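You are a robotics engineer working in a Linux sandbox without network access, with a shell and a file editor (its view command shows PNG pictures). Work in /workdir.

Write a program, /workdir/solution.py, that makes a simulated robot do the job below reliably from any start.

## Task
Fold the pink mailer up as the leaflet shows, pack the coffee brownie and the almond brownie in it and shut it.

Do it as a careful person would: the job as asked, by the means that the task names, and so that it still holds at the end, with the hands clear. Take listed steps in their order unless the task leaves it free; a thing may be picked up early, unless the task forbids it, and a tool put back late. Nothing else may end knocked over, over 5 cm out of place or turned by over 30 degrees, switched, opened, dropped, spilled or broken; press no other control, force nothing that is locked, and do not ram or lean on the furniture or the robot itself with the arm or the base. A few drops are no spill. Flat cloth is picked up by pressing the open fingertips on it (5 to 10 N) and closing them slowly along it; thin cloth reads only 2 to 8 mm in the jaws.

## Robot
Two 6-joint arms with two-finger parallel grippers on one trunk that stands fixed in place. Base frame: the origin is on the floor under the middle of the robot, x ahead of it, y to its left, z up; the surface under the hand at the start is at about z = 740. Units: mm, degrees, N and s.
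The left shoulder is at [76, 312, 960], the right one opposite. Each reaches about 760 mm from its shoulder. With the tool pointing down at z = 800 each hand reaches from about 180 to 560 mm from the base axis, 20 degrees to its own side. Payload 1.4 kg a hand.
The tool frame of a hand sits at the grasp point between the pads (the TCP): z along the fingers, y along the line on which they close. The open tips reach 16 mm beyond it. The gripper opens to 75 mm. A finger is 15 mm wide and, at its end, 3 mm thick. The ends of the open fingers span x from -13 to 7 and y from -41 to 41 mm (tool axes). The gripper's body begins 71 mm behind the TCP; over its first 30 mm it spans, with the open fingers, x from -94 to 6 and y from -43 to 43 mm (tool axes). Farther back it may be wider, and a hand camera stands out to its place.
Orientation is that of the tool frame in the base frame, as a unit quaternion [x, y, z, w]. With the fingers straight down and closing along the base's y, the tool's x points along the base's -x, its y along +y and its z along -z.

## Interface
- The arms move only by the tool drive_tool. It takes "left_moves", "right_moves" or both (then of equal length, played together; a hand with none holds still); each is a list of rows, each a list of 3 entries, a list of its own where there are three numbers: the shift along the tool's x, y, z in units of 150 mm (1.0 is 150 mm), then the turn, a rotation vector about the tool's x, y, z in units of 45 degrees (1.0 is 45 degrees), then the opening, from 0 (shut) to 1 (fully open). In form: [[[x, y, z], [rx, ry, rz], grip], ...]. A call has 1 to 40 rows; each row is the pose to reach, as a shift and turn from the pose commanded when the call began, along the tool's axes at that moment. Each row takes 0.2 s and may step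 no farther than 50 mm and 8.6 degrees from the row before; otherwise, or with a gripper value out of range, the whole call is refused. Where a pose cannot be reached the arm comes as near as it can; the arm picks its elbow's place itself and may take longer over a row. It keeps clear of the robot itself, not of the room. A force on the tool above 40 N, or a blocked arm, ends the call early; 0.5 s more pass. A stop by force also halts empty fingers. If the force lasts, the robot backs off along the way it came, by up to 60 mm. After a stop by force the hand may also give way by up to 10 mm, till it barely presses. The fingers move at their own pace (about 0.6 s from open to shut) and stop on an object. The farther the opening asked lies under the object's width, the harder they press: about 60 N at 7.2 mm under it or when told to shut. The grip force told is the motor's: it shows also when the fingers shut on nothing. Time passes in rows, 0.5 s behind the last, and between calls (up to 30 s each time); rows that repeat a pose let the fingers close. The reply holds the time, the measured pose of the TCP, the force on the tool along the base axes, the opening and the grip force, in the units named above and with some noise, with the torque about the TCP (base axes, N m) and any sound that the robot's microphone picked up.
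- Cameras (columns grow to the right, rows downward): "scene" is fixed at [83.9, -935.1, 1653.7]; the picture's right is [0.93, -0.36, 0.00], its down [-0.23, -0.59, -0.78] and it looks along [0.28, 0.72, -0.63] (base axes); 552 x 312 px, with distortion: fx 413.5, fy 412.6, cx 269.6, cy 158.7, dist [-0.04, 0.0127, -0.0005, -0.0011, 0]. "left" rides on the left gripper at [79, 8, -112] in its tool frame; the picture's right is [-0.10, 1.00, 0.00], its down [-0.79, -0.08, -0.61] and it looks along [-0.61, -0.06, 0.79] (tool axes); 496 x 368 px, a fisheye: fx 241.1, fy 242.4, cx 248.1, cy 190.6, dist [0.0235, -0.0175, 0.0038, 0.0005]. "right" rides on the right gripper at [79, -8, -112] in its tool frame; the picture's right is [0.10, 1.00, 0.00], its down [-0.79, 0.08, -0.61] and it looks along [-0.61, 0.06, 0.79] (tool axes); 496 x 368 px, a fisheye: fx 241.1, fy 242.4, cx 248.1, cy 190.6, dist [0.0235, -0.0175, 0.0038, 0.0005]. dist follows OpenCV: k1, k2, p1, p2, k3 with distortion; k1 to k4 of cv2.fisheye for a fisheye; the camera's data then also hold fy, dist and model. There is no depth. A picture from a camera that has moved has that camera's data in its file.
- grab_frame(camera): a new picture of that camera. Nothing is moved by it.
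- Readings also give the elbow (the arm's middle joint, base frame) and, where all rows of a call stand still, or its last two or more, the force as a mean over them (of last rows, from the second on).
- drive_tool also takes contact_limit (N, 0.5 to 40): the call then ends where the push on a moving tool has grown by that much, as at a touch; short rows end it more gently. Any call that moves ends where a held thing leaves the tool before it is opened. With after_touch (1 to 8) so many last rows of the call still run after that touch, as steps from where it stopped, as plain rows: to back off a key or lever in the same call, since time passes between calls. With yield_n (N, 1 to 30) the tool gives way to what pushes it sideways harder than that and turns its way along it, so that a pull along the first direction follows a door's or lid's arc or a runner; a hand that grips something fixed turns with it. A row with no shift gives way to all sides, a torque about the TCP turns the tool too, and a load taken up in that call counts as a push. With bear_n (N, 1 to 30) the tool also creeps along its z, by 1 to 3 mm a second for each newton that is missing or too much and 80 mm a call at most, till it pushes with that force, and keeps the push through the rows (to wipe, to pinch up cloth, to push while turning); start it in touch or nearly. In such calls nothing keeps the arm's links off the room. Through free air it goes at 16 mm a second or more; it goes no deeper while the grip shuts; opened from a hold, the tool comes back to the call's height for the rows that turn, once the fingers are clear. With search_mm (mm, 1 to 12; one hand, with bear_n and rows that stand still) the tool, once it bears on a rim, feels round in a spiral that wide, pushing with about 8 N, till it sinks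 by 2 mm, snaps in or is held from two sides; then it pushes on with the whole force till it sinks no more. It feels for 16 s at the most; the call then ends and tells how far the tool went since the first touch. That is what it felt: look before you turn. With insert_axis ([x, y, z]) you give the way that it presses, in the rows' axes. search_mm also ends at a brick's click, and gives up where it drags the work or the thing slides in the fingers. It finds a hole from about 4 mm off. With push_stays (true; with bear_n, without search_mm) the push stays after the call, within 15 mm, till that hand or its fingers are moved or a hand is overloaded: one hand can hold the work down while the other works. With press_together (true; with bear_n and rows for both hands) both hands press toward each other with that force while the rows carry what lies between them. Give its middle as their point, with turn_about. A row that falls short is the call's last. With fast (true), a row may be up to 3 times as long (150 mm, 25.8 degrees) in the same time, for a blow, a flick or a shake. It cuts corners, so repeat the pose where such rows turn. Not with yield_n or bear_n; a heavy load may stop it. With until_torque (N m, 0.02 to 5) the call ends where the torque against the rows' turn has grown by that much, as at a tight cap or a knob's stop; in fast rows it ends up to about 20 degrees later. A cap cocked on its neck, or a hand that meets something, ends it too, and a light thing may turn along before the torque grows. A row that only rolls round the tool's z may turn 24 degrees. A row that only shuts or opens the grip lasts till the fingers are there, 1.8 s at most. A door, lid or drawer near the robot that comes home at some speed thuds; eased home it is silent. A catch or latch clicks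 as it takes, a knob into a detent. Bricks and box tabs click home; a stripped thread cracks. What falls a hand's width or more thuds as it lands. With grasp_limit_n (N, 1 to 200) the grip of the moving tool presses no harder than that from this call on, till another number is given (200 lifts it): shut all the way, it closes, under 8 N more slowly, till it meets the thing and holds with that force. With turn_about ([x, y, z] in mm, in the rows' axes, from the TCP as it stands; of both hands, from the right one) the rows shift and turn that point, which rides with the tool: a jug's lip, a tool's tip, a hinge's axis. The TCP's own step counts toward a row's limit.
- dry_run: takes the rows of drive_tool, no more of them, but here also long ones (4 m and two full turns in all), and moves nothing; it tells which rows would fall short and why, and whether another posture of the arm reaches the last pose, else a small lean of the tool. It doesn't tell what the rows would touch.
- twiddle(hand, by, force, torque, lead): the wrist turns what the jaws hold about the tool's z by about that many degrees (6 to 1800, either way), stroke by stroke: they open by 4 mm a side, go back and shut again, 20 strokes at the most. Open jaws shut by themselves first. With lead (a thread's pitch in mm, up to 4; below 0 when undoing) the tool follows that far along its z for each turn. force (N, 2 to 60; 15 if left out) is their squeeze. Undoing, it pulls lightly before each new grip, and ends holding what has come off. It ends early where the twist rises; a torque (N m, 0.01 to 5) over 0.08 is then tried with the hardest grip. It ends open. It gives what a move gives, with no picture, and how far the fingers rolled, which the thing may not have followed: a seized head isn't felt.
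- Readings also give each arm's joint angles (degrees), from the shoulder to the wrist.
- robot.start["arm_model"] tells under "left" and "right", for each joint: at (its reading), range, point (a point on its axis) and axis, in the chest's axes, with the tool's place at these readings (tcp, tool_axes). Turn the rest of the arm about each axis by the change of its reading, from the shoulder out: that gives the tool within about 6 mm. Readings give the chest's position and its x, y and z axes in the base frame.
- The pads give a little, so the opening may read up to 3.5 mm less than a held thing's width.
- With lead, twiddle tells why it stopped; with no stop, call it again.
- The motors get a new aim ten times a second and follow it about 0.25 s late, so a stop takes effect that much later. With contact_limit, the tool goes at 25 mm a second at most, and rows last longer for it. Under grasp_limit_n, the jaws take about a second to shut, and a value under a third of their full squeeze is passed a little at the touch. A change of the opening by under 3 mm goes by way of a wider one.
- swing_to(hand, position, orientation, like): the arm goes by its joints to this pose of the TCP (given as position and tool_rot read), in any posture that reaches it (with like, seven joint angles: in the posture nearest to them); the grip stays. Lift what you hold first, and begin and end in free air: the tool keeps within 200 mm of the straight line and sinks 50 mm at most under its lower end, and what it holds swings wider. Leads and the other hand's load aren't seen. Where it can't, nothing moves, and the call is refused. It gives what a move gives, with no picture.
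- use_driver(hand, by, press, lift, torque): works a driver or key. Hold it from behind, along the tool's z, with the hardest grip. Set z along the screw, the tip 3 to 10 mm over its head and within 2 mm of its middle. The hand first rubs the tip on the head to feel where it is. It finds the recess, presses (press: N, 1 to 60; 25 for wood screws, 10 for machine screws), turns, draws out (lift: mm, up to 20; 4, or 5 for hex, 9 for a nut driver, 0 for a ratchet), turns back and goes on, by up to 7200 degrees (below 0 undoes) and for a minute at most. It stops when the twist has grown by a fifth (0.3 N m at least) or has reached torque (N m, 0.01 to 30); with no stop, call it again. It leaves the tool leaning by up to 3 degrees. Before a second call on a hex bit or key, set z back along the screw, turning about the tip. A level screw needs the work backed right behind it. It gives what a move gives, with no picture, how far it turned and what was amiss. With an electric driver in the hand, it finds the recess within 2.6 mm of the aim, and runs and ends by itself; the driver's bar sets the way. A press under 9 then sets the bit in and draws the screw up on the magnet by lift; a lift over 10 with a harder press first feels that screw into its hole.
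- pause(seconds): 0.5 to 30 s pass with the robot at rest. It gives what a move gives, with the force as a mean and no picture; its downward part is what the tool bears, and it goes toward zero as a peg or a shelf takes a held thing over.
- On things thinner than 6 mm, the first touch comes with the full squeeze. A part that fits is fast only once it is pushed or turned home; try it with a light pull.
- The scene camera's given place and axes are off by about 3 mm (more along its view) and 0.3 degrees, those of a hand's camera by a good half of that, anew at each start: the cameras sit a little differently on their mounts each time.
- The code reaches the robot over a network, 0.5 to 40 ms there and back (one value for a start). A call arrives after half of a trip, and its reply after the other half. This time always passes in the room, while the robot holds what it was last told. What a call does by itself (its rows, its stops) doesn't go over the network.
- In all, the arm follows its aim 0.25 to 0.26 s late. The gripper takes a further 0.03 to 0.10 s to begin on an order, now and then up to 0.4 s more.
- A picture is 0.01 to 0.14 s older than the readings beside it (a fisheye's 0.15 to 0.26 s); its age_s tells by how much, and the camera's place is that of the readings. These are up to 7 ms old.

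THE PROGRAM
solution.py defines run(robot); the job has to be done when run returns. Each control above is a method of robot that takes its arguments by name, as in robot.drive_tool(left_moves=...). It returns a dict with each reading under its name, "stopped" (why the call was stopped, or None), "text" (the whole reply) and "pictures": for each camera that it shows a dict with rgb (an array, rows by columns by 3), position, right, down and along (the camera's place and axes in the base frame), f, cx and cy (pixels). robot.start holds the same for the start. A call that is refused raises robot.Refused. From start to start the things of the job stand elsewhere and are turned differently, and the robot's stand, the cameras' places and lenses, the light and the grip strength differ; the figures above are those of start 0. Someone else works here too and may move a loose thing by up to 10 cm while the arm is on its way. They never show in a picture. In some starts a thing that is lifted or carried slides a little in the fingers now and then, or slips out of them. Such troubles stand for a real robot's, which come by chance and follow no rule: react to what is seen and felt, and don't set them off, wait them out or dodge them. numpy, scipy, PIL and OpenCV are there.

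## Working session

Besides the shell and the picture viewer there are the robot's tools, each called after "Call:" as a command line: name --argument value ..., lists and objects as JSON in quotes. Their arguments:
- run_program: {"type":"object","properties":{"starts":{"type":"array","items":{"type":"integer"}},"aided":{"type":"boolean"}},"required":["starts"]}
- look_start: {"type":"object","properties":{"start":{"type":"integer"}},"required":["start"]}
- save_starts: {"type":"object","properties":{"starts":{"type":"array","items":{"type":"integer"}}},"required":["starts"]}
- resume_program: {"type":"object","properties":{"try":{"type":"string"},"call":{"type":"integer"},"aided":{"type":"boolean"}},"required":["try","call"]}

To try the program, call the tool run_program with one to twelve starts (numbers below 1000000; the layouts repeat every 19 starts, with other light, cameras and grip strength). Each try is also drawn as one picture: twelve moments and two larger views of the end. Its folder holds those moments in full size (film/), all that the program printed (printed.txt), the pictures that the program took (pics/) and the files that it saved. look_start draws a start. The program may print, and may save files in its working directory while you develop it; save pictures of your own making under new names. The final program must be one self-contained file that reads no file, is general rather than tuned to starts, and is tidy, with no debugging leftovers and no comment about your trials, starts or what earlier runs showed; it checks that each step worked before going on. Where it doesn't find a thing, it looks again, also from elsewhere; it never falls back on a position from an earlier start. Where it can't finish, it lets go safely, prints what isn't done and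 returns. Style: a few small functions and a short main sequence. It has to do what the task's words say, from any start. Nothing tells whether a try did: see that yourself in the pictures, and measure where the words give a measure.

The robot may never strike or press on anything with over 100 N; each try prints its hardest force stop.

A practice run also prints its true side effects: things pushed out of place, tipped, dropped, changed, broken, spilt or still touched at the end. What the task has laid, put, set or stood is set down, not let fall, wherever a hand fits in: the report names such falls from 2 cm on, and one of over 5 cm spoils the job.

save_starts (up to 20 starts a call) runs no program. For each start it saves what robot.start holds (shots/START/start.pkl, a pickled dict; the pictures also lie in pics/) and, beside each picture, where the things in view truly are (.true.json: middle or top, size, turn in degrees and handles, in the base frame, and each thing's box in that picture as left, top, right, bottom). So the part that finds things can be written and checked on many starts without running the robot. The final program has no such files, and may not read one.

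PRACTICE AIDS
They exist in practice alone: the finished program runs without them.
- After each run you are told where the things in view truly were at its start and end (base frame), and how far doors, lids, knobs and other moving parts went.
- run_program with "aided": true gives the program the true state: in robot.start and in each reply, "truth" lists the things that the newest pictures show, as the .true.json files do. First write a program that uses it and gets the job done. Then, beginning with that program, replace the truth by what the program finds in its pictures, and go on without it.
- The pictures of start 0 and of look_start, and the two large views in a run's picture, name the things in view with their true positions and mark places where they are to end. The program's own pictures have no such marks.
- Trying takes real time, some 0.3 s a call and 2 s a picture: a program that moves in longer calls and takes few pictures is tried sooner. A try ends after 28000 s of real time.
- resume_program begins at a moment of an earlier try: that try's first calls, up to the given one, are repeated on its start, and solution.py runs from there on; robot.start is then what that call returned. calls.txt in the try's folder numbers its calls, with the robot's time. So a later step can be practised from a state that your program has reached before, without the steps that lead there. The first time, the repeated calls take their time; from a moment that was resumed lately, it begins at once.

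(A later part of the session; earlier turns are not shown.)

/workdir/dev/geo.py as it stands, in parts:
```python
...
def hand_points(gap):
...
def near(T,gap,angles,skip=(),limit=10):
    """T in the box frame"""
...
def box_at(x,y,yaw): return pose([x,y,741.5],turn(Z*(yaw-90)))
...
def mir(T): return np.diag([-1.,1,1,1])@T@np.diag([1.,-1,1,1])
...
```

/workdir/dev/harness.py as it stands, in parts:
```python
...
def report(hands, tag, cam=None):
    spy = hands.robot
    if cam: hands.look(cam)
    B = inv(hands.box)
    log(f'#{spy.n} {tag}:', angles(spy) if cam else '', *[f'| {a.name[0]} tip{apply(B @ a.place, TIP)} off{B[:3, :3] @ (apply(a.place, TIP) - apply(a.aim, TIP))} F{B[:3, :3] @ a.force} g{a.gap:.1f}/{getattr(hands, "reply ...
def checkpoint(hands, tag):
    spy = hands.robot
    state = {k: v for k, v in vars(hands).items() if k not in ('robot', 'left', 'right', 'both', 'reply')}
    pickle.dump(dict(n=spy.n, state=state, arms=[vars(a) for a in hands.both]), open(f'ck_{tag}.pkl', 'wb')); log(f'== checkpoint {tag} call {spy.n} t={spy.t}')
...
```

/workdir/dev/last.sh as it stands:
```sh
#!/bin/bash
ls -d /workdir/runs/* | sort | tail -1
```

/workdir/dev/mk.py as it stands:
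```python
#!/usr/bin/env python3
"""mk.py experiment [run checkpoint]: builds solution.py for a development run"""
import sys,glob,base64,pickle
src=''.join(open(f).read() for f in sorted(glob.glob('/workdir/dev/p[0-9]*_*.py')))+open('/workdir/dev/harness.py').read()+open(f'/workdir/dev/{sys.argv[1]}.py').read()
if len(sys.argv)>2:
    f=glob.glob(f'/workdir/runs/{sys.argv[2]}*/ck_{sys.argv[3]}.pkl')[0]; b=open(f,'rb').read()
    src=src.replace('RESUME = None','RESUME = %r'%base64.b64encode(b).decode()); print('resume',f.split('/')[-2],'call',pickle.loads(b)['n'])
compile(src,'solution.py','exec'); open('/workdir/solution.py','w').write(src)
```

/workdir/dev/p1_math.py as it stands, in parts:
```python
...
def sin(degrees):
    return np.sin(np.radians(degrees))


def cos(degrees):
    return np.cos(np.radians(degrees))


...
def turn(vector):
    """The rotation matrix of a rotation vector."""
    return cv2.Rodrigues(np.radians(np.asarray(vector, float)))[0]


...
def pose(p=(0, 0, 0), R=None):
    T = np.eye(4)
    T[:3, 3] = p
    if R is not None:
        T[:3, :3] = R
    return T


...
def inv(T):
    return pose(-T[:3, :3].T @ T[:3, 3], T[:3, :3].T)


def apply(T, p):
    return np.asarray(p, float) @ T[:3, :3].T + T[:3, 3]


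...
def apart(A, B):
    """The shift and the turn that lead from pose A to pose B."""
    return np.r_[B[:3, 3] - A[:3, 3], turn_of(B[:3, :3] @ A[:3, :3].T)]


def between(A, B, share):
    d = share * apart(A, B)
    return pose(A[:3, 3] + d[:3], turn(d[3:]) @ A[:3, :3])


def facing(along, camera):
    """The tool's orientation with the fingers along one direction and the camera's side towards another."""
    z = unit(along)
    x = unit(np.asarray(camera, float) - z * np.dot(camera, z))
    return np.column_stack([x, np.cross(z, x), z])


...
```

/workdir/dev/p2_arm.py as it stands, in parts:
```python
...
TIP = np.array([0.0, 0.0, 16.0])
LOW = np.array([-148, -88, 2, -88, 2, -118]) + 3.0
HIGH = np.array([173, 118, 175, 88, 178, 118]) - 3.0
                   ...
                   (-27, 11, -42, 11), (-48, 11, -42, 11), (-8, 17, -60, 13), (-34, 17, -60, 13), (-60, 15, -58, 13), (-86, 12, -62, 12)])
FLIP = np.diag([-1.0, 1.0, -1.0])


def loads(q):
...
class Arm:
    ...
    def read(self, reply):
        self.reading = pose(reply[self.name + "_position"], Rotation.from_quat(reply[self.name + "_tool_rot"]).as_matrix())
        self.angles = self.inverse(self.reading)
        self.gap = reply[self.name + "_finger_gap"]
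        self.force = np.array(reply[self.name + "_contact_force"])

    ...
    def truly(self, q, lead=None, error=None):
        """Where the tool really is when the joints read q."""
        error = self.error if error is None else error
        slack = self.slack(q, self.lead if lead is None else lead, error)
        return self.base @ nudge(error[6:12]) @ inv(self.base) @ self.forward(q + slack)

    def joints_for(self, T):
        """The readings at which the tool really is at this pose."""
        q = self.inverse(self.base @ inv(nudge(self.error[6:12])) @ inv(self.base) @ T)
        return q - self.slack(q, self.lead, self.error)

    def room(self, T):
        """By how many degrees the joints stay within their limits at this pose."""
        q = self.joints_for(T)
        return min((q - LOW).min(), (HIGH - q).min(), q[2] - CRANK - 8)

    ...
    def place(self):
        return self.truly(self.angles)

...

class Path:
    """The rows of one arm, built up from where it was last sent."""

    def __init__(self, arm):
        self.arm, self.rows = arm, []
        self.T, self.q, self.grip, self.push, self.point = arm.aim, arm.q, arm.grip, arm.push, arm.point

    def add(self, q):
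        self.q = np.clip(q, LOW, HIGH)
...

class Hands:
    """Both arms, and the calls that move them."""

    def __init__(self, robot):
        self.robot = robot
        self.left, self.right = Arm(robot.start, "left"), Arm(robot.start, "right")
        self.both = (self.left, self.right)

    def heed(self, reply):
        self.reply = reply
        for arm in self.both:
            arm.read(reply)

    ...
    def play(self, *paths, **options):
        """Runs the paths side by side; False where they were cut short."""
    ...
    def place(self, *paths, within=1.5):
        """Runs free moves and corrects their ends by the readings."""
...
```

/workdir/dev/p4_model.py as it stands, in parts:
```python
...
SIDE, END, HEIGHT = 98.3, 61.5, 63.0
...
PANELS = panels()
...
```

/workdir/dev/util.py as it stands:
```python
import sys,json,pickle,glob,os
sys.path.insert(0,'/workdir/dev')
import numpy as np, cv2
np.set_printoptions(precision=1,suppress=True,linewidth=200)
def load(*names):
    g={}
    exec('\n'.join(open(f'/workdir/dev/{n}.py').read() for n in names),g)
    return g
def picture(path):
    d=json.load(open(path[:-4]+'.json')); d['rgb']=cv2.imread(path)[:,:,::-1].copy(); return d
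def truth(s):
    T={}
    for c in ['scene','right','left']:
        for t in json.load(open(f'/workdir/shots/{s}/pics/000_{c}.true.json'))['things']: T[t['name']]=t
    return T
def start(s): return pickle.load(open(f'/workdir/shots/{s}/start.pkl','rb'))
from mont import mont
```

View /workdir/v/a.png

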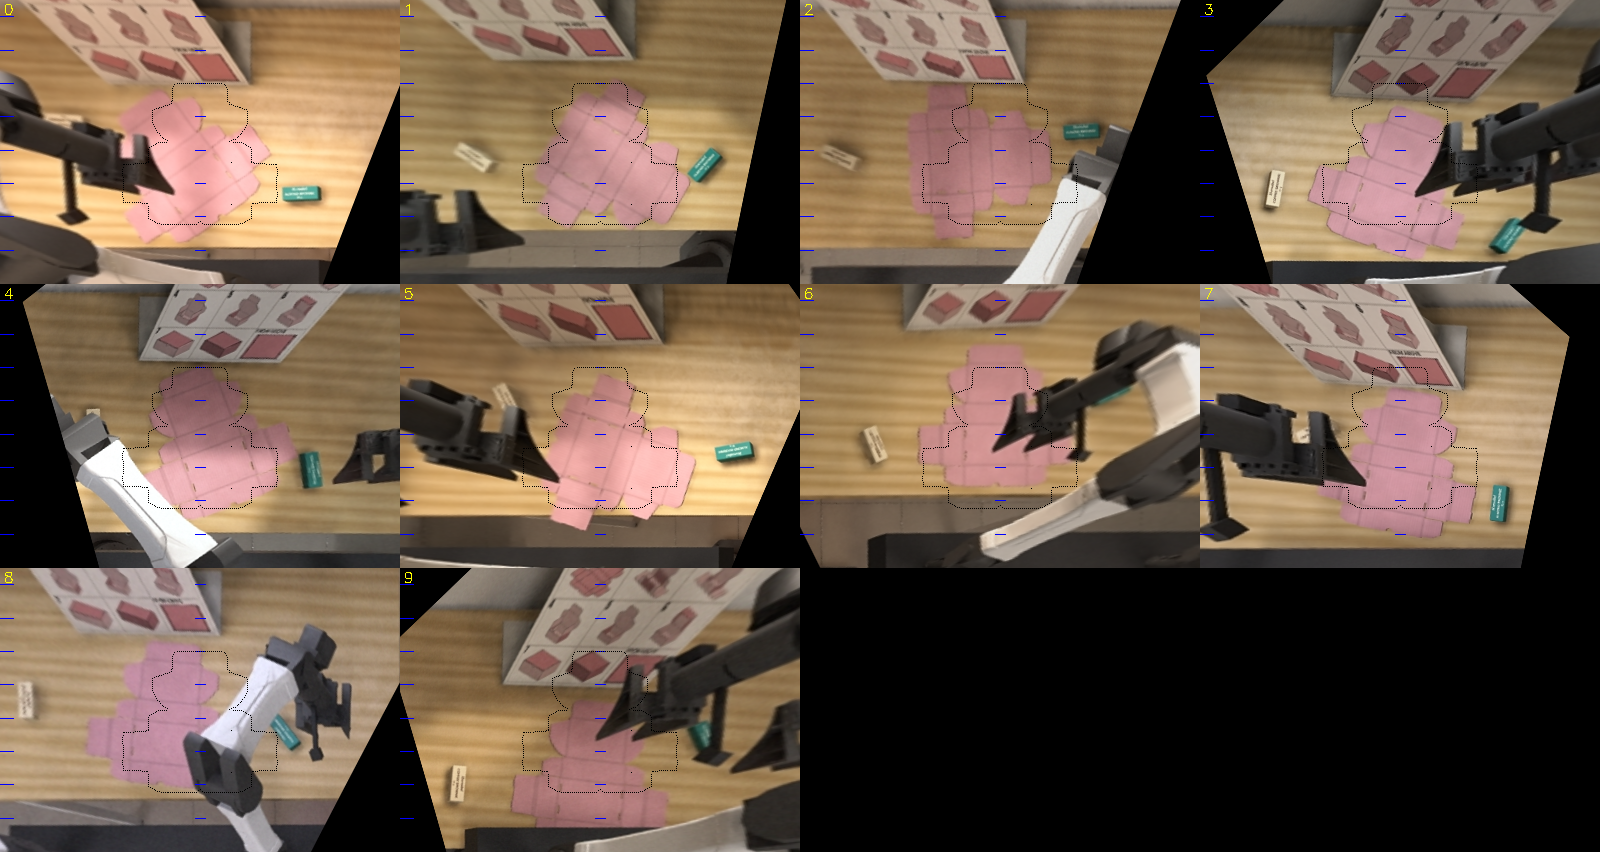

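View /workdir/v/b.png

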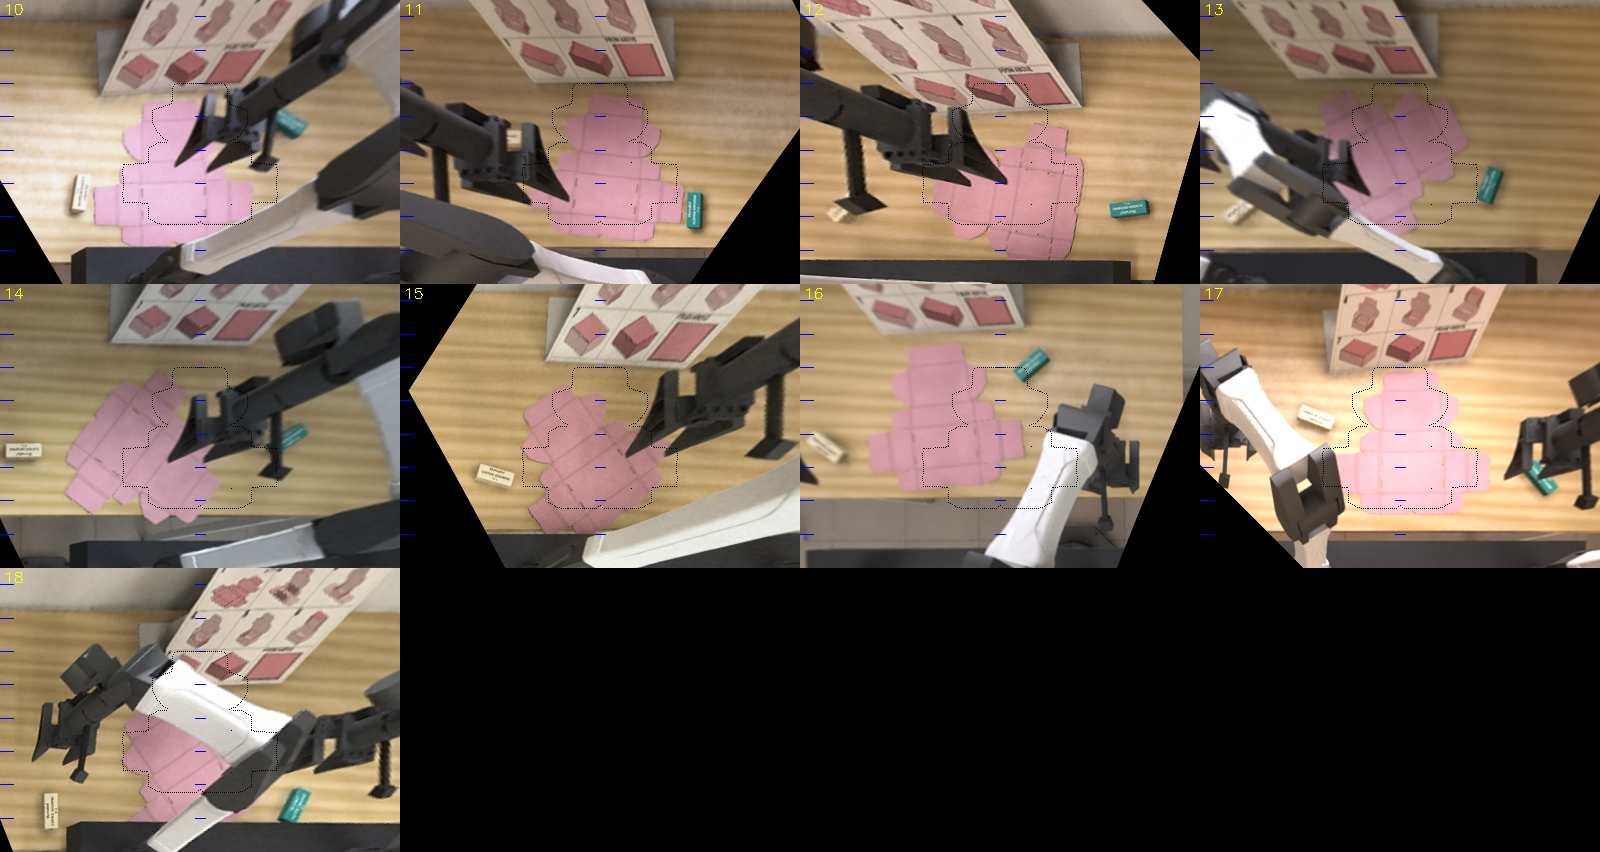

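```bash
cd /workdir
python3 - <<'E'
import re
s=open('/workdir/dev/p2_arm.py').read()
a=s.index('class Path:'); b=s.index('class Hands:')
new='''def spot(p, lean=(0, 0), camera=-90):
    """A fingertip's pose: its place, how far the hand leans towards x and y, and the heading of the camera's side."""
    along = -np.r_[np.tan(np.radians(lean)), 1]
    return pose(p, facing(along, [cos(camera), sin(camera), 0]))


class Path:
    """The rows of one arm, from where it was last sent.

    They are given as poses of a point of the tool in a frame whose x points to the arm's own side.
    """

    def __init__(self, arm, frame=ROBOT, tip=TIP):
        self.arm, self.rows, self.q, self.grip = arm, [], arm.q, arm.grip
        self.frame, self.tool = frame @ np.diag([arm.side, 1, 1, 1]), pose(-np.asarray(tip, float)) @ arm.mirror
        self.T, self.push = self.local(arm.aim), arm.push @ self.frame[:3, :3]

    def local(self, T):
        return inv(self.frame) @ T @ inv(self.tool)

    def joints(self, T):
        return self.arm.joints_for(self.frame @ T @ self.tool)

    def add(self, q):
        self.q = np.clip(q, LOW, HIGH)
        self.rows.append((self.q, self.grip, self.frame[:3, :3] @ self.push, inv(self.tool)[:3, 3]))

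    def to(self, goal=None, pace=30.0, push=None, rows=1):
        """A straight move, at so many mm a row, while the force at the point changes to the one given."""
        start, first = self.T, self.push
        goal = start if goal is None else goal
        push = first if push is None else np.asarray(push, float)
        d = apart(start, goal)
        n = int(np.ceil(max(rows, np.linalg.norm(d[:3]) / pace, np.linalg.norm(d[3:]) / min(6, pace / 2.5),
                            np.linalg.norm(push - first) / 3) - 1e-6))
        for i in range(1, n + 1):
            self.push = first + (push - first) * i / n
            self.add(self.joints(between(start, goal, i / n)))
        self.T = goal
        return self

    def by(self, shift, **how):
        return self.to(pose(shift) @ self.T, **how)

    def swing(self, goal):
        """A move by the joints, which never sinks under its lower end."""
        first, last = self.q, np.clip(self.joints(goal), LOW, HIGH)
        trail = [self.arm.truly(first + (last - first) * s) for s in np.linspace(0, 1, 9)]
        steps = np.array([apart(a, b) for a, b in zip(trail, trail[1:])]).reshape(8, 2, 3)
        n = int(8 * (np.linalg.norm(steps, axis=2) / [34, 6]).max()) + 1
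        for i in range(1, n + 1):
            T = self.local(self.arm.truly(first + (last - first) * i / n))
            T[2, 3] = max(T[2, 3], min(self.T[2, 3], goal[2, 3]))
            self.add(self.joints(T))
        self.T = goal
        return self

    def jaws(self, gap, rows=0):
        self.grip = float(np.clip(gap / 75, 0, 1))
        return self.wait(rows)

    def wait(self, rows):
        for _ in range(rows):
            self.add(self.q)
        return self


'''
s=s[:a]+new+s[b:]
s=s.replace("FLIP = np.diag([-1.0, 1.0, -1.0])\n","FLIP = np.diag([-1.0, 1.0, -1.0])\nROBOT = pose([0, 0, 741.5], turn(Z * -90))\n")
s=s.replace('''    def heed(self, reply):''','''    def path(self, arm, tip=TIP):
        return Path(arm, self.box, tip)

    def other(self, arm):
        return self.left if arm is self.right else self.right

    def heed(self, reply):''')
open('/workdir/dev/p2_arm.py','w').write(s)
h=open('/workdir/dev/harness.py').read()
h=h.replace("tip{apply(B @ a.place, TIP)} off{B[:3, :3] @ (apply(a.place, TIP) - apply(a.aim, TIP))}","tip{apply(B @ a.place, a.point)} off{B[:3, :3] @ (apply(a.place, a.point) - apply(a.aim, a.point))}")
open('/workdir/dev/harness.py','w').write(h)
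E
cat > dev/p6_moves.py <<'E'
# ---------------------------------------------------------------- moves

CORNER = np.array([4.0, 0.0, 16.0])


def hold(hands, arm, p, lean=(0, 0), camera=-90, tip=TIP, force=18):
    """Presses the card down with the shut fingertips; the push stays."""
    down = spot((*p, 1.5), lean, camera)
    hands.place(hands.path(arm, tip).jaws(0).swing(pose(Z * 90) @ down).to(pose(Z * 5) @ down))
    return hands.play(hands.path(arm, tip).to(down, pace=1.2).to(push=-Z * force).wait(1))


def let_go(hands, arm, up=90):
    hands.play(hands.path(arm, arm.point * [1, arm.side, 1]).to(push=[0, 0, 0]).by(Z * up))


def span_pinch(hands, arm, crease, inward, camera, width, top, lean=0):
    """Lifts a flat flap: one fingertip stands in its crease, the other takes its edge, and the hand rolls."""
    def span(roll, gap, shift):
        R = turn(np.cross(Z, inward) * roll) @ spot([0, 0, 0], camera=camera)[:3, :3]
        return pose(np.r_[crease, 0] + shift, R)

    def path(gap):
        return hands.path(arm, [-2, np.sign(span(0, 0, Z)[:3, 1] @ inward) * gap / 2, 16])

    inside = inward * ((72 - width) / 2 - 1.5)
    hands.place(path(72).jaws(72).swing(span(-2, 72, inside + Z * 76)).to(span(-2, 72, inside + Z * 6)))
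    hands.play(path(72).to(span(-2, 72, inside + Z), pace=1.2).to(push=-Z * 9).wait(1))
    hands.play(path(72).jaws(width + 1, 3).to(push=-Z * 18).jaws(width - 6, 4), grasp_limit_n=20)
    report(hands, 'squeezed')
    hands.play(path(width).to(span(top, width, Z - inward * 1.5), pace=6).wait(1))
    report(hands, f'roll {top}', arm.name)
    hands.play(path(72).jaws(72, 3))
    hands.play(path(72).to(push=[0, 0, 0]).to(span(top / 2, 72, inside + Z * 30)))
    report(hands, 'opened', arm.name)
E
cat > dev/e10.py <<'E'
DRY = globals().get('DRY')
def back_key(angle, r, u, yaw):
    ray, normal = Y * cos(angle) + Z * sin(angle), Z * cos(angle) - Y * sin(angle)
    return pose([u, END, 0] + r * ray - 1.5 * normal, turn(Z * yaw) @ spot([0, 0, 0], (52, 0))[:3, :3]), normal
def experiment(hands):
    L, R = hands.both
    span_pinch(hands, R, (113, 63), -Y, 0, 58, 40)
    checkpoint(hands, 'lifted')
    hold(hands, L, (35, -35), (20, 0), 0, CORNER) if 0 else None
E
python3 dev/mk.py e10 005 cal; python3 dev/dry.py 17
```

```text
resume 005_start17 call 47
dry ok, time 17
```

```bash
cd /workdir; cat > dev/e10.py <<'E'
DRY = globals().get('DRY')
def back_key(angle, r, u, yaw):
    ray, normal = Y * cos(angle) + Z * sin(angle), Z * cos(angle) - Y * sin(angle)
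    return pose([u, END, 0] + r * ray - 1.5 * normal, turn(Z * yaw) @ spot([0, 0, 0], (52, 0))[:3, :3]), normal
def sweep(hands, arm, keys, rest):
    for a, r, u, yaw in keys:
        T, normal = back_key(a, r, u, yaw)
        F = normal * 4.1 * max(0, min(a - rest, .44 * a + 6)) / min(r, 90)
        hands.play(hands.path(arm, CORNER).to(T, push=F, pace=8).wait(1)); report(hands, f'sweep {a} {F}', 'left')
def experiment(hands):
    L, R = hands.both
    span_pinch(hands, R, (118, 63), -Y, 0, 58, 48)
    checkpoint(hands, 'lifted')
    T = back_key(10, 92, 160, -15)[0]
    hands.place(hands.path(R, CORNER).jaws(0).by(Z * 50).swing(pose(Z * 70) @ T).to(T))
    hold(hands, L, (35, -35), (28, -5), 0, CORNER); report(hands, 'hold', 'left')
    checkpoint(hands, 'hold')
    sweep(hands, R, [(12,92,120,-15),(30,92,100,-15),(45,90,88,-15),(60,85,80,-10),(75,75,76,-5),(90,62,74,0),(102,54,72,0)], 20)
    checkpoint(hands, 'up')
E
python3 dev/mk.py e10 005 cal; python3 dev/dry.py 17; cat >> dev/geo.py <<'E'
def key(T,tip=TIP): return T@pose(-np.asarray(tip,float))
CORNER=np.array([4.,0,16])
E
python3 - <<'E'
import sys; sys.path.insert(0,'/workdir/dev')
from geo import *
for a in (90,100,110,120):
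  print(a,near(mir(key(spot((35,-35,1.5),(28,-5),0),CORNER)),0,{'back':a},skip=('floor',),limit=30))
E
```

```text
resume 005_start17 call 47
dry ok, time 41
90 {'front': 'finger22', 'table': 'finger23'}
100 {'front': 'finger22', 'table': 'finger23'}
110 {'front': 'finger22', 'lid': 'body3', 'tuck': 'motor9', 'wingL': 'body15', 'table': 'finger23'}
120 {'front': 'finger22', 'back': 'body28', 'lid': 'body-1', 'tuck': 'motor-1', 'wingL': 'body2', 'table': 'finger23'}
```

Call:
resume_program --try "005_start17" --call 47 --aided true

```text
start 17: the program ran to its end; ended at 138 s after 36 calls; force stops 0; side effects: post box is still touched; picture: runs/015_start17/film.png
truly, at the start (base frame, mm): pink mailer middle [384.0, -31.0, 741.0], turned -90.0 degrees; coffee brownie middle [540.0, 257.0, 750.0], turned 69.0 degrees; pink mailer inside top [388.0, -31.0, 743.0], turned -90.0 degrees; almond brownie middle [364.0, -406.0, 750.0], turned -140.0 degrees; pink mailer right front ear middle [293.0, -154.0, 741.0], turned to -0.0 degrees (shut 90.0, open 0.0); pink mailer right outer wall middle [385.0, -161.0, 741.0], turned to 0.0 degrees (shut 90.0, open 0.0); pink mailer right wall top middle [385.0, -196.0, 741.0], turned to 0.0 degrees (shut 90.0, open 0.0); pink mailer right inner wall middle [385.0, -231.0, 741.0], turned to 0.0 degrees (shut 90.0, open 0.0); pink mailer front wall middle [291.0, -32.0, 741.0], turned to 0.0 degrees (shut 90.0, open 0.0); pink mailer right back ear middle [476.0, -153.0, 741.0], turned to 0.0 degrees (shut 90.0, open 0.0); pink mailer back wall middle [477.0, -31.0, 741.0], turned to -0.0 degrees (shut 90.0, open 0.0); pink mailer left front ear middle [291.0, 90.0, 741.0], turned to -0.0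 degrees (shut 90.0, open 0.0); pink mailer left outer wall middle [383.0, 99.0, 741.0], turned to 0.0 degrees (shut 90.0, open 0.0); pink mailer right lid wing middle [570.0, -141.0, 741.0], turned to 0.0 degrees (shut 90.0, open 0.0); pink mailer left inner wall middle [382.0, 168.0, 741.0], turned to 0.0 degrees (shut 90.0, open 0.0); pink mailer lid middle [568.0, -30.0, 741.0], turned to -0.0 degrees (shut 90.0, open 0.0)
truly, at the end (base frame, mm): pink mailer middle [393.0, -27.0, 741.0], turned -94.0 degrees; coffee brownie middle [540.0, 257.0, 750.0], turned 69.0 degrees; pink mailer inside top [397.0, -27.0, 743.0], turned -94.0 degrees; almond brownie middle [364.0, -406.0, 750.0], turned -140.0 degrees; pink mailer front wall middle [300.0, -21.0, 742.0], turned to 0.1 degrees (shut 90.0, open 0.0); pink mailer right outer wall middle [384.0, -157.0, 742.0], turned to 0.0 degrees (shut 90.0, open 0.0); pink mailer right back ear middle [476.0, -155.0, 743.0], turned to -0.2 degrees (shut 90.0, open 0.0); pink mailer right wall top middle [382.0, -192.0, 742.0], turned to -0.0 degrees (shut 90.0, open 0.0); pink mailer left front ear middle [309.0, 101.0, 742.0], turned to 0.0 degrees (shut 90.0, open 0.0); pink mailer left outer wall middle [401.0, 103.0, 741.0], turned to 0.0 degrees (shut 90.0, open 0.0); pink mailer back wall middle [486.0, -33.0, 743.0], turned to 3.3 degrees (shut 90.0, open 0.0); pink mailer right inner wall middle [380.0, -226.0, 742.0], turned to 0.0 degrees (shut 90.0, open 0.0); pink mailer right front ear middle [293.0, -143.0, 742.0], turned to 0.0 degrees (shut 90.0, open 0.0); pink mailer left wall top middle [404.0, 137.0, 742.0], turned to -0.0 degrees (shut 90.0, open 0.0); pink mailer right lid wing middle [571.0, -149.0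, 744.0], turned to 0.1 degrees (shut 90.0, open 0.0); pink mailer left back ear middle [492.0, 89.0, 743.0], turned to -0.0 degrees (shut 90.0, open 0.0)
truly, parts that move: pink mailer right front ear turns from 90 (shut) to 0 (open) degrees: -0 at the start, -0 to -0 on the way, 0 at the end; pink mailer right outer wall turns from 90 (shut) to 0 (open) degrees: 0 at the start, 0 to 0 on the way, 0 at the end; pink mailer right wall top turns from 90 (shut) to 0 (open) degrees: 0 at the start, 0 to 0.4 on the way, -0 at the end; pink mailer right inner wall turns from 90 (shut) to 0 (open) degrees: 0 at the start, 0 to 0 on the way, 0 at the end; pink mailer front wall turns from 90 (shut) to 0 (open) degrees: 0 at the start, 0 to 0.1 on the way, 0.1 at the end; pink mailer right back ear turns from 90 (shut) to 0 (open) degrees: 0 at the start, -0.3 to 7.1 on the way, -0.2 at the end; pink mailer back wall turns from 90 (shut) to 0 (open) degrees: -0 at the start, -0 to 46.6 on the way, 3.3 at the end; pink mailer left front ear turns from 90 (shut) to 0 (open) degrees: -0 at the start, -0 to -0 on the way, 0 at the end
```

```bash
cd /workdir; cat $(dev/last.sh)/log.txt
```

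```text
#53 squeezed:  | r tip[118.2  55.2   0. ] off[ 0.3 -2.6 -1.3] F[-1.  -1.9 20.1] g59.5/17N
#55 roll 48: B=47 Rbe=7 box[385.0, -32.0, 742.0] -89.0 tilt 0 | r tip[122.4  59.2  -2.9] off[ 1.7 -6.3 -4. ] F[ 1.3 -3.7 22.7] g54.9/17N
#58 opened: B=16 box[395.0, -27.0, 759.0] -94.0 tilt 16 | r tip[112.1  69.2  36.2] off[-3.6 12.3  5.9] F[ 2.6 -4.3  2. ] g71.9/0N
== checkpoint lifted call 58 t=106.5
#69 hold: B=3 box[393.0, -27.0, 741.0] -94.0 tilt 0 | l tip[-37.4 -34.7   0.1] off[-2.5  0.5 -1.4] F[-1.1 -1.4 22.5] g0.0/46N | r tip[162.8 156.5  14.3] off[1.4 0.5 0.3] F[ 1.2  6.  -2.4] g0.0/0N
== checkpoint hold call 69 t=126.9
#71 sweep 12 [ 0. -0.  0.]: B=3 Lid=-4 box[393.0, -27.0, 741.0] -94.0 tilt 0 | l tip[-37.5 -34.7   0. ] off[-2.5  0.5 -1.5] F[-0.7 -1.4 22.1] g0.0/45N | r tip[124.8 151.1  15.5] off[ 2.1 -1.6 -2.5] F[ 2.4  7.1 -3.2] g0.0/0N
#73 sweep 30 [ 0.  -0.2  0.4]: B=3 Lid=-4 box[393.0, -27.0, 741.0] -94.0 tilt 0 | l tip[-37.5 -34.7   0. ] off[-2.5  0.5 -1.5] F[-1.  -2.  21.4] g0.0/45N | r tip[100.4 140.5  44.8] off[ 0.4 -1.5  0.1] F[ 0.7  6.7 -2.5] g0.0/0N
#75 sweep 45 [ 0.  -0.8  0.8]: B=3 Lid=-4 box[393.0, -27.0, 741.0] -94.0 tilt 0 | l tip[-37.5 -34.7   0. ] off[-2.5  0.5 -1.5] F[-0.9 -2.1 22.1] g0.0/46N | r tip[ 87.6 122.5  64.3] off[-0.4 -3.7  1.7] F[ 1.1  6.3 -1.5] g0.0/0N
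#77 sweep 60 [ 0.  -1.4  0.8]: B=3 Lid=-4 box[393.0, -27.0, 741.0] -94.0 tilt 0 | l tip[-37.4 -34.7   0.1] off[-2.5  0.5 -1.4] F[-0.8 -1.1 21.9] g0.0/45N | r tip[79.4 98.4 73.9] off[-0.8 -7.1  1.3] F[ 0.6  5.6 -1.6] g0.0/0N
#79 sweep 75 [ 0.  -2.1  0.6]: B=3 Lid=-4 box[393.0, -27.0, 741.0] -94.0 tilt 0 | l tip[-37.4 -34.7   0.1] off[-2.5  0.5 -1.4] F[-1.1 -2.5 21.1] g0.0/46N | r tip[74.8 69.3 71. ] off[ -1.2 -13.1  -1.1] F[ 0.8  2.9 -1.8] g0.0/0N
#81 sweep 90 [ 0. -3.  0.]: B=3 box[393.0, -27.0, 741.0] -94.0 tilt 0 | l tip[-37.4 -34.7   0.1] off[-2.5  0.5 -1.4] F[-0.9 -1.8 22.8] g0.0/45N | r tip[73.4 47.1 61.1] off[ -0.6 -16.   -1.2] F[-0.1 -1.2  1.9] g0.0/0N
#83 sweep 102 [-0.  -3.8 -0.8]: B=3 box[393.0, -27.0, 741.0] -94.0 tilt 0 | l tip[-37.4 -34.8   0. ] off[-2.5  0.3 -1.5] F[-1.4 -1.5 22.8] g0.0/46N | r tip[71.5 28.5 46.5] off[ -0.5 -23.2  -6.4] F[ 1.3  4.9 -2.5] g0.0/0N
== checkpoint up call 83 t=137.9
wall 70 sim 137.9
```

```bash
cd /workdir
cat > dev/p6_moves.py <<'E'
# ---------------------------------------------------------------- moves

CORNER = np.array([4.0, 0.0, 16.0])


def hold(hands, arm, p, lean=(0, 0), camera=-90, tip=TIP, force=18):
    """Presses the card down with the shut fingertips; the push stays."""
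    down = spot((*p, 1.5), lean, camera)
    hands.place(hands.path(arm, tip).jaws(0).swing(pose(Z * 80) @ down).to(pose(Z * 5) @ down))
    return hands.play(hands.path(arm, tip).to(down, pace=1.2).to(push=-Z * force).wait(1))


def lift_off(hands, arm, up=90):
    return hands.path(arm, arm.point * [1, arm.side, 1]).to(push=[0, 0, 0]).by(Z * up)


class Span:
    """A pinch that lifts a flat flap: one fingertip stands in its crease, the other takes its edge, and the hand rolls."""

    def __init__(self, hands, arm, crease, inward, camera, width):
        self.hands, self.arm, self.inward, self.width = hands, arm, inward, width
        self.start = spot((*crease, 0), camera=camera)

    def path(self, gap):
        return self.hands.path(self.arm, [-2, np.sign(self.start[:3, 1] @ self.inward) * gap / 2, 16])

    def at(self, roll, inside, up):
        return pose(self.start[:3, 3] + self.inward * inside + Z * up, turn(np.cross(Z, self.inward) * roll) @ self.start[:3, :3])

    def lift(self, top):
        hands, width, inside = self.hands, self.width, (72 - self.width) / 2 - 1.5
        hands.place(self.path(72).jaws(72).swing(self.at(-2, inside, 76)).to(self.at(-2, inside, 6)))
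        hands.play(self.path(72).to(self.at(-2, inside, 1), pace=1.2).to(push=-Z * 9).wait(1))
        hands.play(self.path(72).jaws(width + 1, 3).to(push=-Z * 18).jaws(width - 6, 4), grasp_limit_n=20)
        report(hands, 'squeezed')
        hands.play(self.path(width).to(self.at(top, -1.5, 1), pace=6).wait(1))
        report(hands, f'roll {top}', self.arm.name)

    def drop(self, roll, gap=72):
        hands = self.hands
        hands.play(self.path(self.width).to(self.at(roll, -1.5, 1), pace=6).wait(1))
        hands.play(self.path(gap).jaws(gap, 3))
        path = self.path(gap).to(push=[0, 0, 0])
        hands.play(path.by(-path.T[:3, 2] * 45, pace=12))
        report(hands, 'opened', self.arm.name)
E
cat > dev/e10.py <<'E'
DRY = globals().get('DRY')
def back_key(angle, r, u, yaw):
    ray, normal = Y * cos(angle) + Z * sin(angle), Z * cos(angle) - Y * sin(angle)
    return pose([u, END, 0] + r * ray - 1.5 * normal, turn(Z * yaw) @ spot([0, 0, 0], (52, 0))[:3, :3]), normal
def sweep(hands, arm, keys, rest):
    for a, r, u, yaw in keys:
        T, normal = back_key(a, r, u, yaw)
        F = normal * (3 * max(0, min(a - rest, .44 * a + 6)) + 35 * cos(a)) / min(r, 90)
        hands.play(hands.path(arm, CORNER).to(T, push=F, pace=8).wait(1)); report(hands, f'sweep {a} {F}', 'scene')
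def experiment(hands):
    L, R = hands.both
    span = Span(hands, R, (118, 63), -Y, 0, 58); span.lift(48)
    checkpoint(hands, 'lifted')
    T = back_key(10, 92, 175, -15)[0]
    hands.place(hands.path(L, CORNER).jaws(0).swing(pose(Z * 70) @ T).to(T).to(back_key(10, 92, 120, -15)[0])); report(hands, 'under', 'scene')
    span.drop(18, 64)
    hold(hands, R, (35, -35), (28, -5), 0, CORNER); report(hands, 'hold', 'scene')
    checkpoint(hands, 'hold')
    sweep(hands, L, [(30,92,100,-15),(45,90,88,-15),(60,85,80,-10),(75,75,76,-5),(90,62,74,0),(102,54,72,0)], 20)
    checkpoint(hands, 'up')
E
python3 dev/mk.py e10 005 cal; python3 dev/dry.py 17
```

```text
resume 005_start17 call 47
dry ok, time 39
```

Call:
resume_program --try "005_start17" --call 47 --aided true

```text
start 17: the program ran to its end; ended at 133 s after 33 calls; force stops 0; side effects: post box is still touched; picture: runs/016_start17/film.png
truly, at the start (base frame, mm): pink mailer middle [384.0, -31.0, 741.0], turned -90.0 degrees; coffee brownie middle [540.0, 257.0, 750.0], turned 69.0 degrees; pink mailer inside top [388.0, -31.0, 743.0], turned -90.0 degrees; almond brownie middle [364.0, -406.0, 750.0], turned -140.0 degrees; pink mailer right front ear middle [293.0, -154.0, 741.0], turned to -0.0 degrees (shut 90.0, open 0.0); pink mailer right outer wall middle [385.0, -161.0, 741.0], turned to 0.0 degrees (shut 90.0, open 0.0); pink mailer right wall top middle [385.0, -196.0, 741.0], turned to 0.0 degrees (shut 90.0, open 0.0); pink mailer right inner wall middle [385.0, -231.0, 741.0], turned to 0.0 degrees (shut 90.0, open 0.0); pink mailer front wall middle [291.0, -32.0, 741.0], turned to 0.0 degrees (shut 90.0, open 0.0); pink mailer right back ear middle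 [476.0, -153.0, 741.0], turned to 0.0 degrees (shut 90.0, open 0.0); pink mailer back wall middle [477.0, -31.0, 741.0], turned to -0.0 degrees (shut 90.0, open 0.0); pink mailer left front ear middle [291.0, 90.0, 741.0], turned to -0.0 degrees (shut 90.0, open 0.0); pink mailer left outer wall middle [383.0, 99.0, 741.0], turned to 0.0 degrees (shut 90.0, open 0.0); pink mailer right lid wing middle [570.0, -141.0, 741.0], turned to 0.0 degrees (shut 90.0, open 0.0); pink mailer left inner wall middle [382.0, 168.0, 741.0], turned to 0.0 degrees (shut 90.0, open 0.0); pink mailer lid middle [568.0, -30.0, 741.0], turned to -0.0 degrees (shut 90.0, open 0.0)
truly, at the end (base frame, mm): pink mailer middle [391.0, -35.0, 741.0], turned -92.0 degrees; coffee brownie middle [540.0, 257.0, 750.0], turned 69.0 degrees; pink mailer inside top [395.0, -35.0, 743.0], turned -92.0 degrees; almond brownie middle [364.0, -406.0, 750.0], turned -140.0 degrees; pink mailer front wall middle [298.0, -31.0, 742.0], turned to 0.2 degrees (shut 90.0, open 0.0); pink mailer left outer wall middle [396.0, 95.0, 742.0], turned to 0.1 degrees (shut 90.0, open 0.0); pink mailer left back ear middle [486.0, 84.0, 750.0], turned to 0.0 degrees (shut 90.0, open 0.0); pink mailer left wall top middle [397.0, 130.0, 742.0], turned to -0.0 degrees (shut 90.0, open 0.0); pink mailer right front ear middle [294.0, -154.0, 742.0], turned to 0.0 degrees (shut 90.0, open 0.0); pink mailer right outer wall middle [386.0, -165.0, 742.0], turned to 0.0 degrees (shut 90.0, open 0.0); pink mailer back wall middle [482.0, -38.0, 751.0], turned to 17.2 degrees (shut 90.0, open 0.0); pink mailer left inner wall middle [398.0, 164.0, 742.0], turned to -0.0 degrees (shut 90.0, open 0.0); pink mailer right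 wall top middle [385.0, -200.0, 742.0], turned to 0.7 degrees (shut 90.0, open 0.0); pink mailer left front ear middle [304.0, 91.0, 742.0], turned to 0.0 degrees (shut 90.0, open 0.0); pink mailer left lid wing middle [575.0, 69.0, 777.0], turned to 0.1 degrees (shut 90.0, open 0.0); pink mailer right back ear middle [476.0, -161.0, 751.0], turned to 0.4 degrees (shut 90.0, open 0.0)
truly, parts that move: pink mailer right front ear turns from 90 (shut) to 0 (open) degrees: -0 at the start, -0 to -0 on the way, 0 at the end; pink mailer right outer wall turns from 90 (shut) to 0 (open) degrees: 0 at the start, -0.1 to 0.1 on the way, 0 at the end; pink mailer right wall top turns from 90 (shut) to 0 (open) degrees: 0 at the start, 0 to 0.7 on the way, 0.7 at the end; pink mailer right inner wall turns from 90 (shut) to 0 (open) degrees: 0 at the start, 0 to 0 on the way, 0 at the end; pink mailer front wall turns from 90 (shut) to 0 (open) degrees: 0 at the start, 0 to 0.2 on the way, 0.2 at the end; pink mailer right back ear turns from 90 (shut) to 0 (open) degrees: 0 at the start, 0 to 5.5 on the way, 0.4 at the end; pink mailer back wall turns from 90 (shut) to 0 (open) degrees: -0 at the start, -0 to 48.2 on the way, 17.2 at the end; pink mailer left front ear turns from 90 (shut) to 0 (open) degrees: -0 at the start, -0 to -0 on the way, 0 at the end
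```

```bash
cd /workdir; cat $(dev/last.sh)/log.txt
```

```text
#53 squeezed:  | r tip[119.7  55.9  -0. ] off[ 1.8 -2.  -1.3] F[ 0.1 -2.9 20.7] g59.2/16N
#55 roll 48: B=48 Rbe=4 Rwt=1 box[385.0, -32.0, 742.0] -89.0 tilt 0 | r tip[124.6  59.3  -3.2] off[ 3.9 -6.2 -4.2] F[ 0.1 -2.8 22.3] g54.7/17N
== checkpoint lifted call 55 t=102.4
#58 under: B=48 Rbe=4 Rwt=1 box[385.0, -32.0, 742.0] -89.0 tilt 0 | l tip[-119.8  154.8   16. ] off[ 0.7 -1.   0.8] F[ 0.2 -0.2  2.7] g0.0/46N | r tip[124.9  59.9  -3. ] off[ 4.2 -5.6 -4. ] F[-0.6 -2.2 22.7] g54.7/17N
#62 opened: B=20 Llw=1 Rwt=1 box[386.0, -32.0, 742.0] -89.0 tilt 0 | l tip[-120.2  154.6   14.7] off[ 0.3 -1.1 -0.5] F[-0.6 -0.8  1.4] g0.0/46N | r tip[121.4  52.4  42.3] off[ 3.3  4.6 -0.3] F[-1.7  5.  -2.2] g63.9/0N
#68 hold: B=20 Llw=1 Rwt=1 box[386.0, -32.0, 741.0] -89.0 tilt 0 | l tip[-120.6  154.2   13.8] off[-0.1 -1.6 -1.4] F[ 0.2 -1.   2.7] g0.0/45N | r tip[ 38.7 -36.6   0.5] off[ 3.8 -1.6 -1. ] F[ 1.7 -2.3 22.9] g0.0/38N
== checkpoint hold call 68 t=124.2
#70 sweep 30 [ 0.  -0.3  0.6]: B=27 Llw=4 Rwt=1 box[387.0, -32.0, 741.0] -90.0 tilt 0 | l tip[-115.2  145.5   33.4] off[-12.4   2.1 -11.4] F[-1.6  6.1 -3.7] g0.0/45N | r tip[ 38.9 -36.2   0.4] off[ 4.  -1.3 -1.1] F[ 2.1 -0.6 22.1] g0.0/38N
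#72 sweep 45 [ 0.  -0.8  0.8]: B=38 Llw=9 Rwt=1 box[389.0, -34.0, 741.0] -91.0 tilt 0 | l tip[-110.2  136.6   50.7] off[-22.2  10.4 -11.9] F[-4.1  8.1 -4. ] g0.0/46N | r tip[ 39.2 -35.4   0.5] off[ 4.2 -0.5 -1.1] F[ 1.8 -1.3 22.4] g0.0/38N
#74 sweep 60 [ 0.  -1.2  0.7]: B=17 Lid=-1 Rwt=1 box[391.0, -35.0, 741.0] -92.0 tilt 0 | l tip[-79.7 101.9  70.9] off[ 0.7 -4.2 -1.2] F[ 1.1  5.4 -2.7] g0.0/46N | r tip[ 39.5 -34.7   0.3] off[ 4.6  0.2 -1.3] F[ 1.9 -0.5 22.8] g0.0/38N
#76 sweep 75 [ 0.  -1.6  0.4]: B=17 Lid=-1 Rwt=1 box[391.0, -35.0, 741.0] -92.0 tilt 0 | l tip[-77.6  74.8  66.6] off[-1.6 -7.7 -5.5] F[ 1.2  5.4 -3. ] g0.0/45N | r tip[ 39.5 -34.7   0.3] off[ 4.6  0.2 -1.3] F[ 0.9 -1.  23.3] g0.0/38N
#78 sweep 90 [ 0.  -2.2  0. ]: B=17 Rwt=1 box[391.0, -35.0, 741.0] -92.0 tilt 0 | l tip[-75.9  51.7  57.7] off[ -1.9 -11.4  -4.2] F[0.2 0.1 1.2] g0.0/46N | r tip[ 39.5 -34.7   0.3] off[ 4.5  0.2 -1.3] F[ 2.  -1.4 22.1] g0.0/38N
#80 sweep 102 [-0.  -2.6 -0.6]: B=17 Rwt=1 box[391.0, -35.0, 741.0] -92.0 tilt 0 | l tip[-75.3  36.1  44.9] off[ -3.6 -15.3  -8.8] F[ 0.8  4.7 -2.7] g0.0/45N | r tip[ 39.4 -34.7   0.3] off[ 4.4  0.2 -1.3] F[ 1.7 -0.2 21.8] g0.0/39N
== checkpoint up call 80 t=133.3
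wall 82 sim 133.3
```

```bash
cd /workdir
cat > /tmp/bw.py <<'E'
import sys; sys.path.insert(0,'/workdir/dev')
from geo import *
NAMES=['back',('back ear',1),'lid',('wing',1),'tuck']
def contact(T,gap=0):
    P0,N=hand_points(gap); P=apply(T,P0); r=np.hypot(P[:,1]-END,P[:,2]); th=np.degrees(np.arctan2(P[:,2],P[:,1]-END)+1.5/r)
    best=[]
    for n in NAMES:
        o=np.float32(PANELS[n][3]); m=np.array([cv2.pointPolygonTest(o,(float(u),float(END+x)),False)>=0 for u,x in zip(P[:,0],r)])
        if m.any(): k=np.flatnonzero(m)[th[m].argmax()]; best.append((round(th[k]),n if isinstance(n,str) else n[0],round(P[k,0]),round(r[k]),N[k],int(P0[k,2])))
    return sorted(best,reverse=True)[:3], round(P[P0[:,2]<-10,2].min()+1.5)
def K(a,r,u,ln,yaw,roll=0):
    ray=Y*cos(a)+Z*sin(a)
    return key(pose([u,END,0]+r*ray, turn(Z*yaw)@turn(Y*ln)@spot([0,0,0])[:3,:3]@turn(Z*roll)),CORNER)
if __name__=='__main__':
  for k in [(4,65,150,55,25),(4,65,100,55,25),(4,65,80,55,25),(15,62,78,62,25),(28,60,76,68,25),(40,58,74,70,25),(55,56,72,68,22),(70,54,70,62,18),(85,52,68,55,15),(102,50,66,50,10)]:
    T=K(*k); print(k,*contact(T),[round(R.room(box_at(x,y,yw)@T)) for yw in(-30,-40) for x,y in[(270,0),(340,0),(420,0),(420,60)]])
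E
python3 /tmp/bw.py
```

```text
(4, 65, 150, 55, 25) [] 10 [30, 30, 30, 31, 25, 30, 31, 33]
(4, 65, 100, 55, 25) [(48, 'wing', 131, 118, np.str_('body'), -60)] 10 [30, 30, 30, 32, 27, 32, 32, 35]
(4, 65, 80, 55, 25) [(50, 'wing', 141, 145, np.str_('body'), -100), (33, 'lid', 84, 163, np.str_('body'), -60), (29, 'tuck', 82, 206, np.str_('body'), -80)] 10 [31, 31, 31, 32, 29, 33, 33, 36]
(15, 62, 78, 62, 25) [(51, 'wing', 134, 135, np.str_('body'), -80), (32, 'lid', 85, 178, np.str_('body'), -60), (31, 'tuck', 81, 184, np.str_('body'), -60)] 11 [24, 24, 24, 26, 26, 26, 26, 30]
(28, 60, 76, 68, 25) [(54, 'wing', 124, 126, np.str_('body'), -60), (34, 'lid', 85, 68, np.str_('finger'), 4), (32, 'back', 75, 61, np.str_('finger'), 16)] 14 [18, 18, 18, 20, 21, 21, 21, 26]
(40, 58, 74, 70, 25) [(59, 'wing', 124, 128, np.str_('body'), -60), (45, 'lid', 86, 69, np.str_('finger'), 0), (44, 'back', 76, 62, np.str_('finger'), 12)] 20 [16, 16, 16, 19, 19, 20, 20, 25]
(55, 56, 72, 68, 22) [(67, 'wing', 121, 130, np.str_('body'), -60), (58, 'lid', 81, 65, np.str_('finger'), 4), (58, 'back', 71, 58, np.str_('finger'), 16)] 31 [20, 19, 19, 23, 16, 24, 24, 30]
(70, 54, 70, 62, 18) [(77, 'wing', 112, 133, np.str_('body'), -60), (73, 'back', 69, 56, np.str_('finger'), 16), (72, 'lid', 78, 64, np.str_('finger'), 4)] 46 [24, 28, 27, 32, 11, 27, 33, 39]
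(85, 52, 68, 55, 15) [(87, 'back', 66, 54, np.str_('finger'), 16), (85, 'wing', 102, 135, np.str_('body'), -60), (85, 'lid', 78, 65, np.str_('finger'), 0)] 58 [20, 37, 36, 40, 8, 25, 42, 47]
(102, 50, 66, 50, 10) [(104, 'back', 68, 48, np.str_('finger'), 16), (99, 'lid', 75, 64, np.str_('finger'), 0), (97, 'wing', 87, 67, np.str_('finger'), -12)] 62 [16, 33, 44, 49, 5, 22, 41, 45]
```

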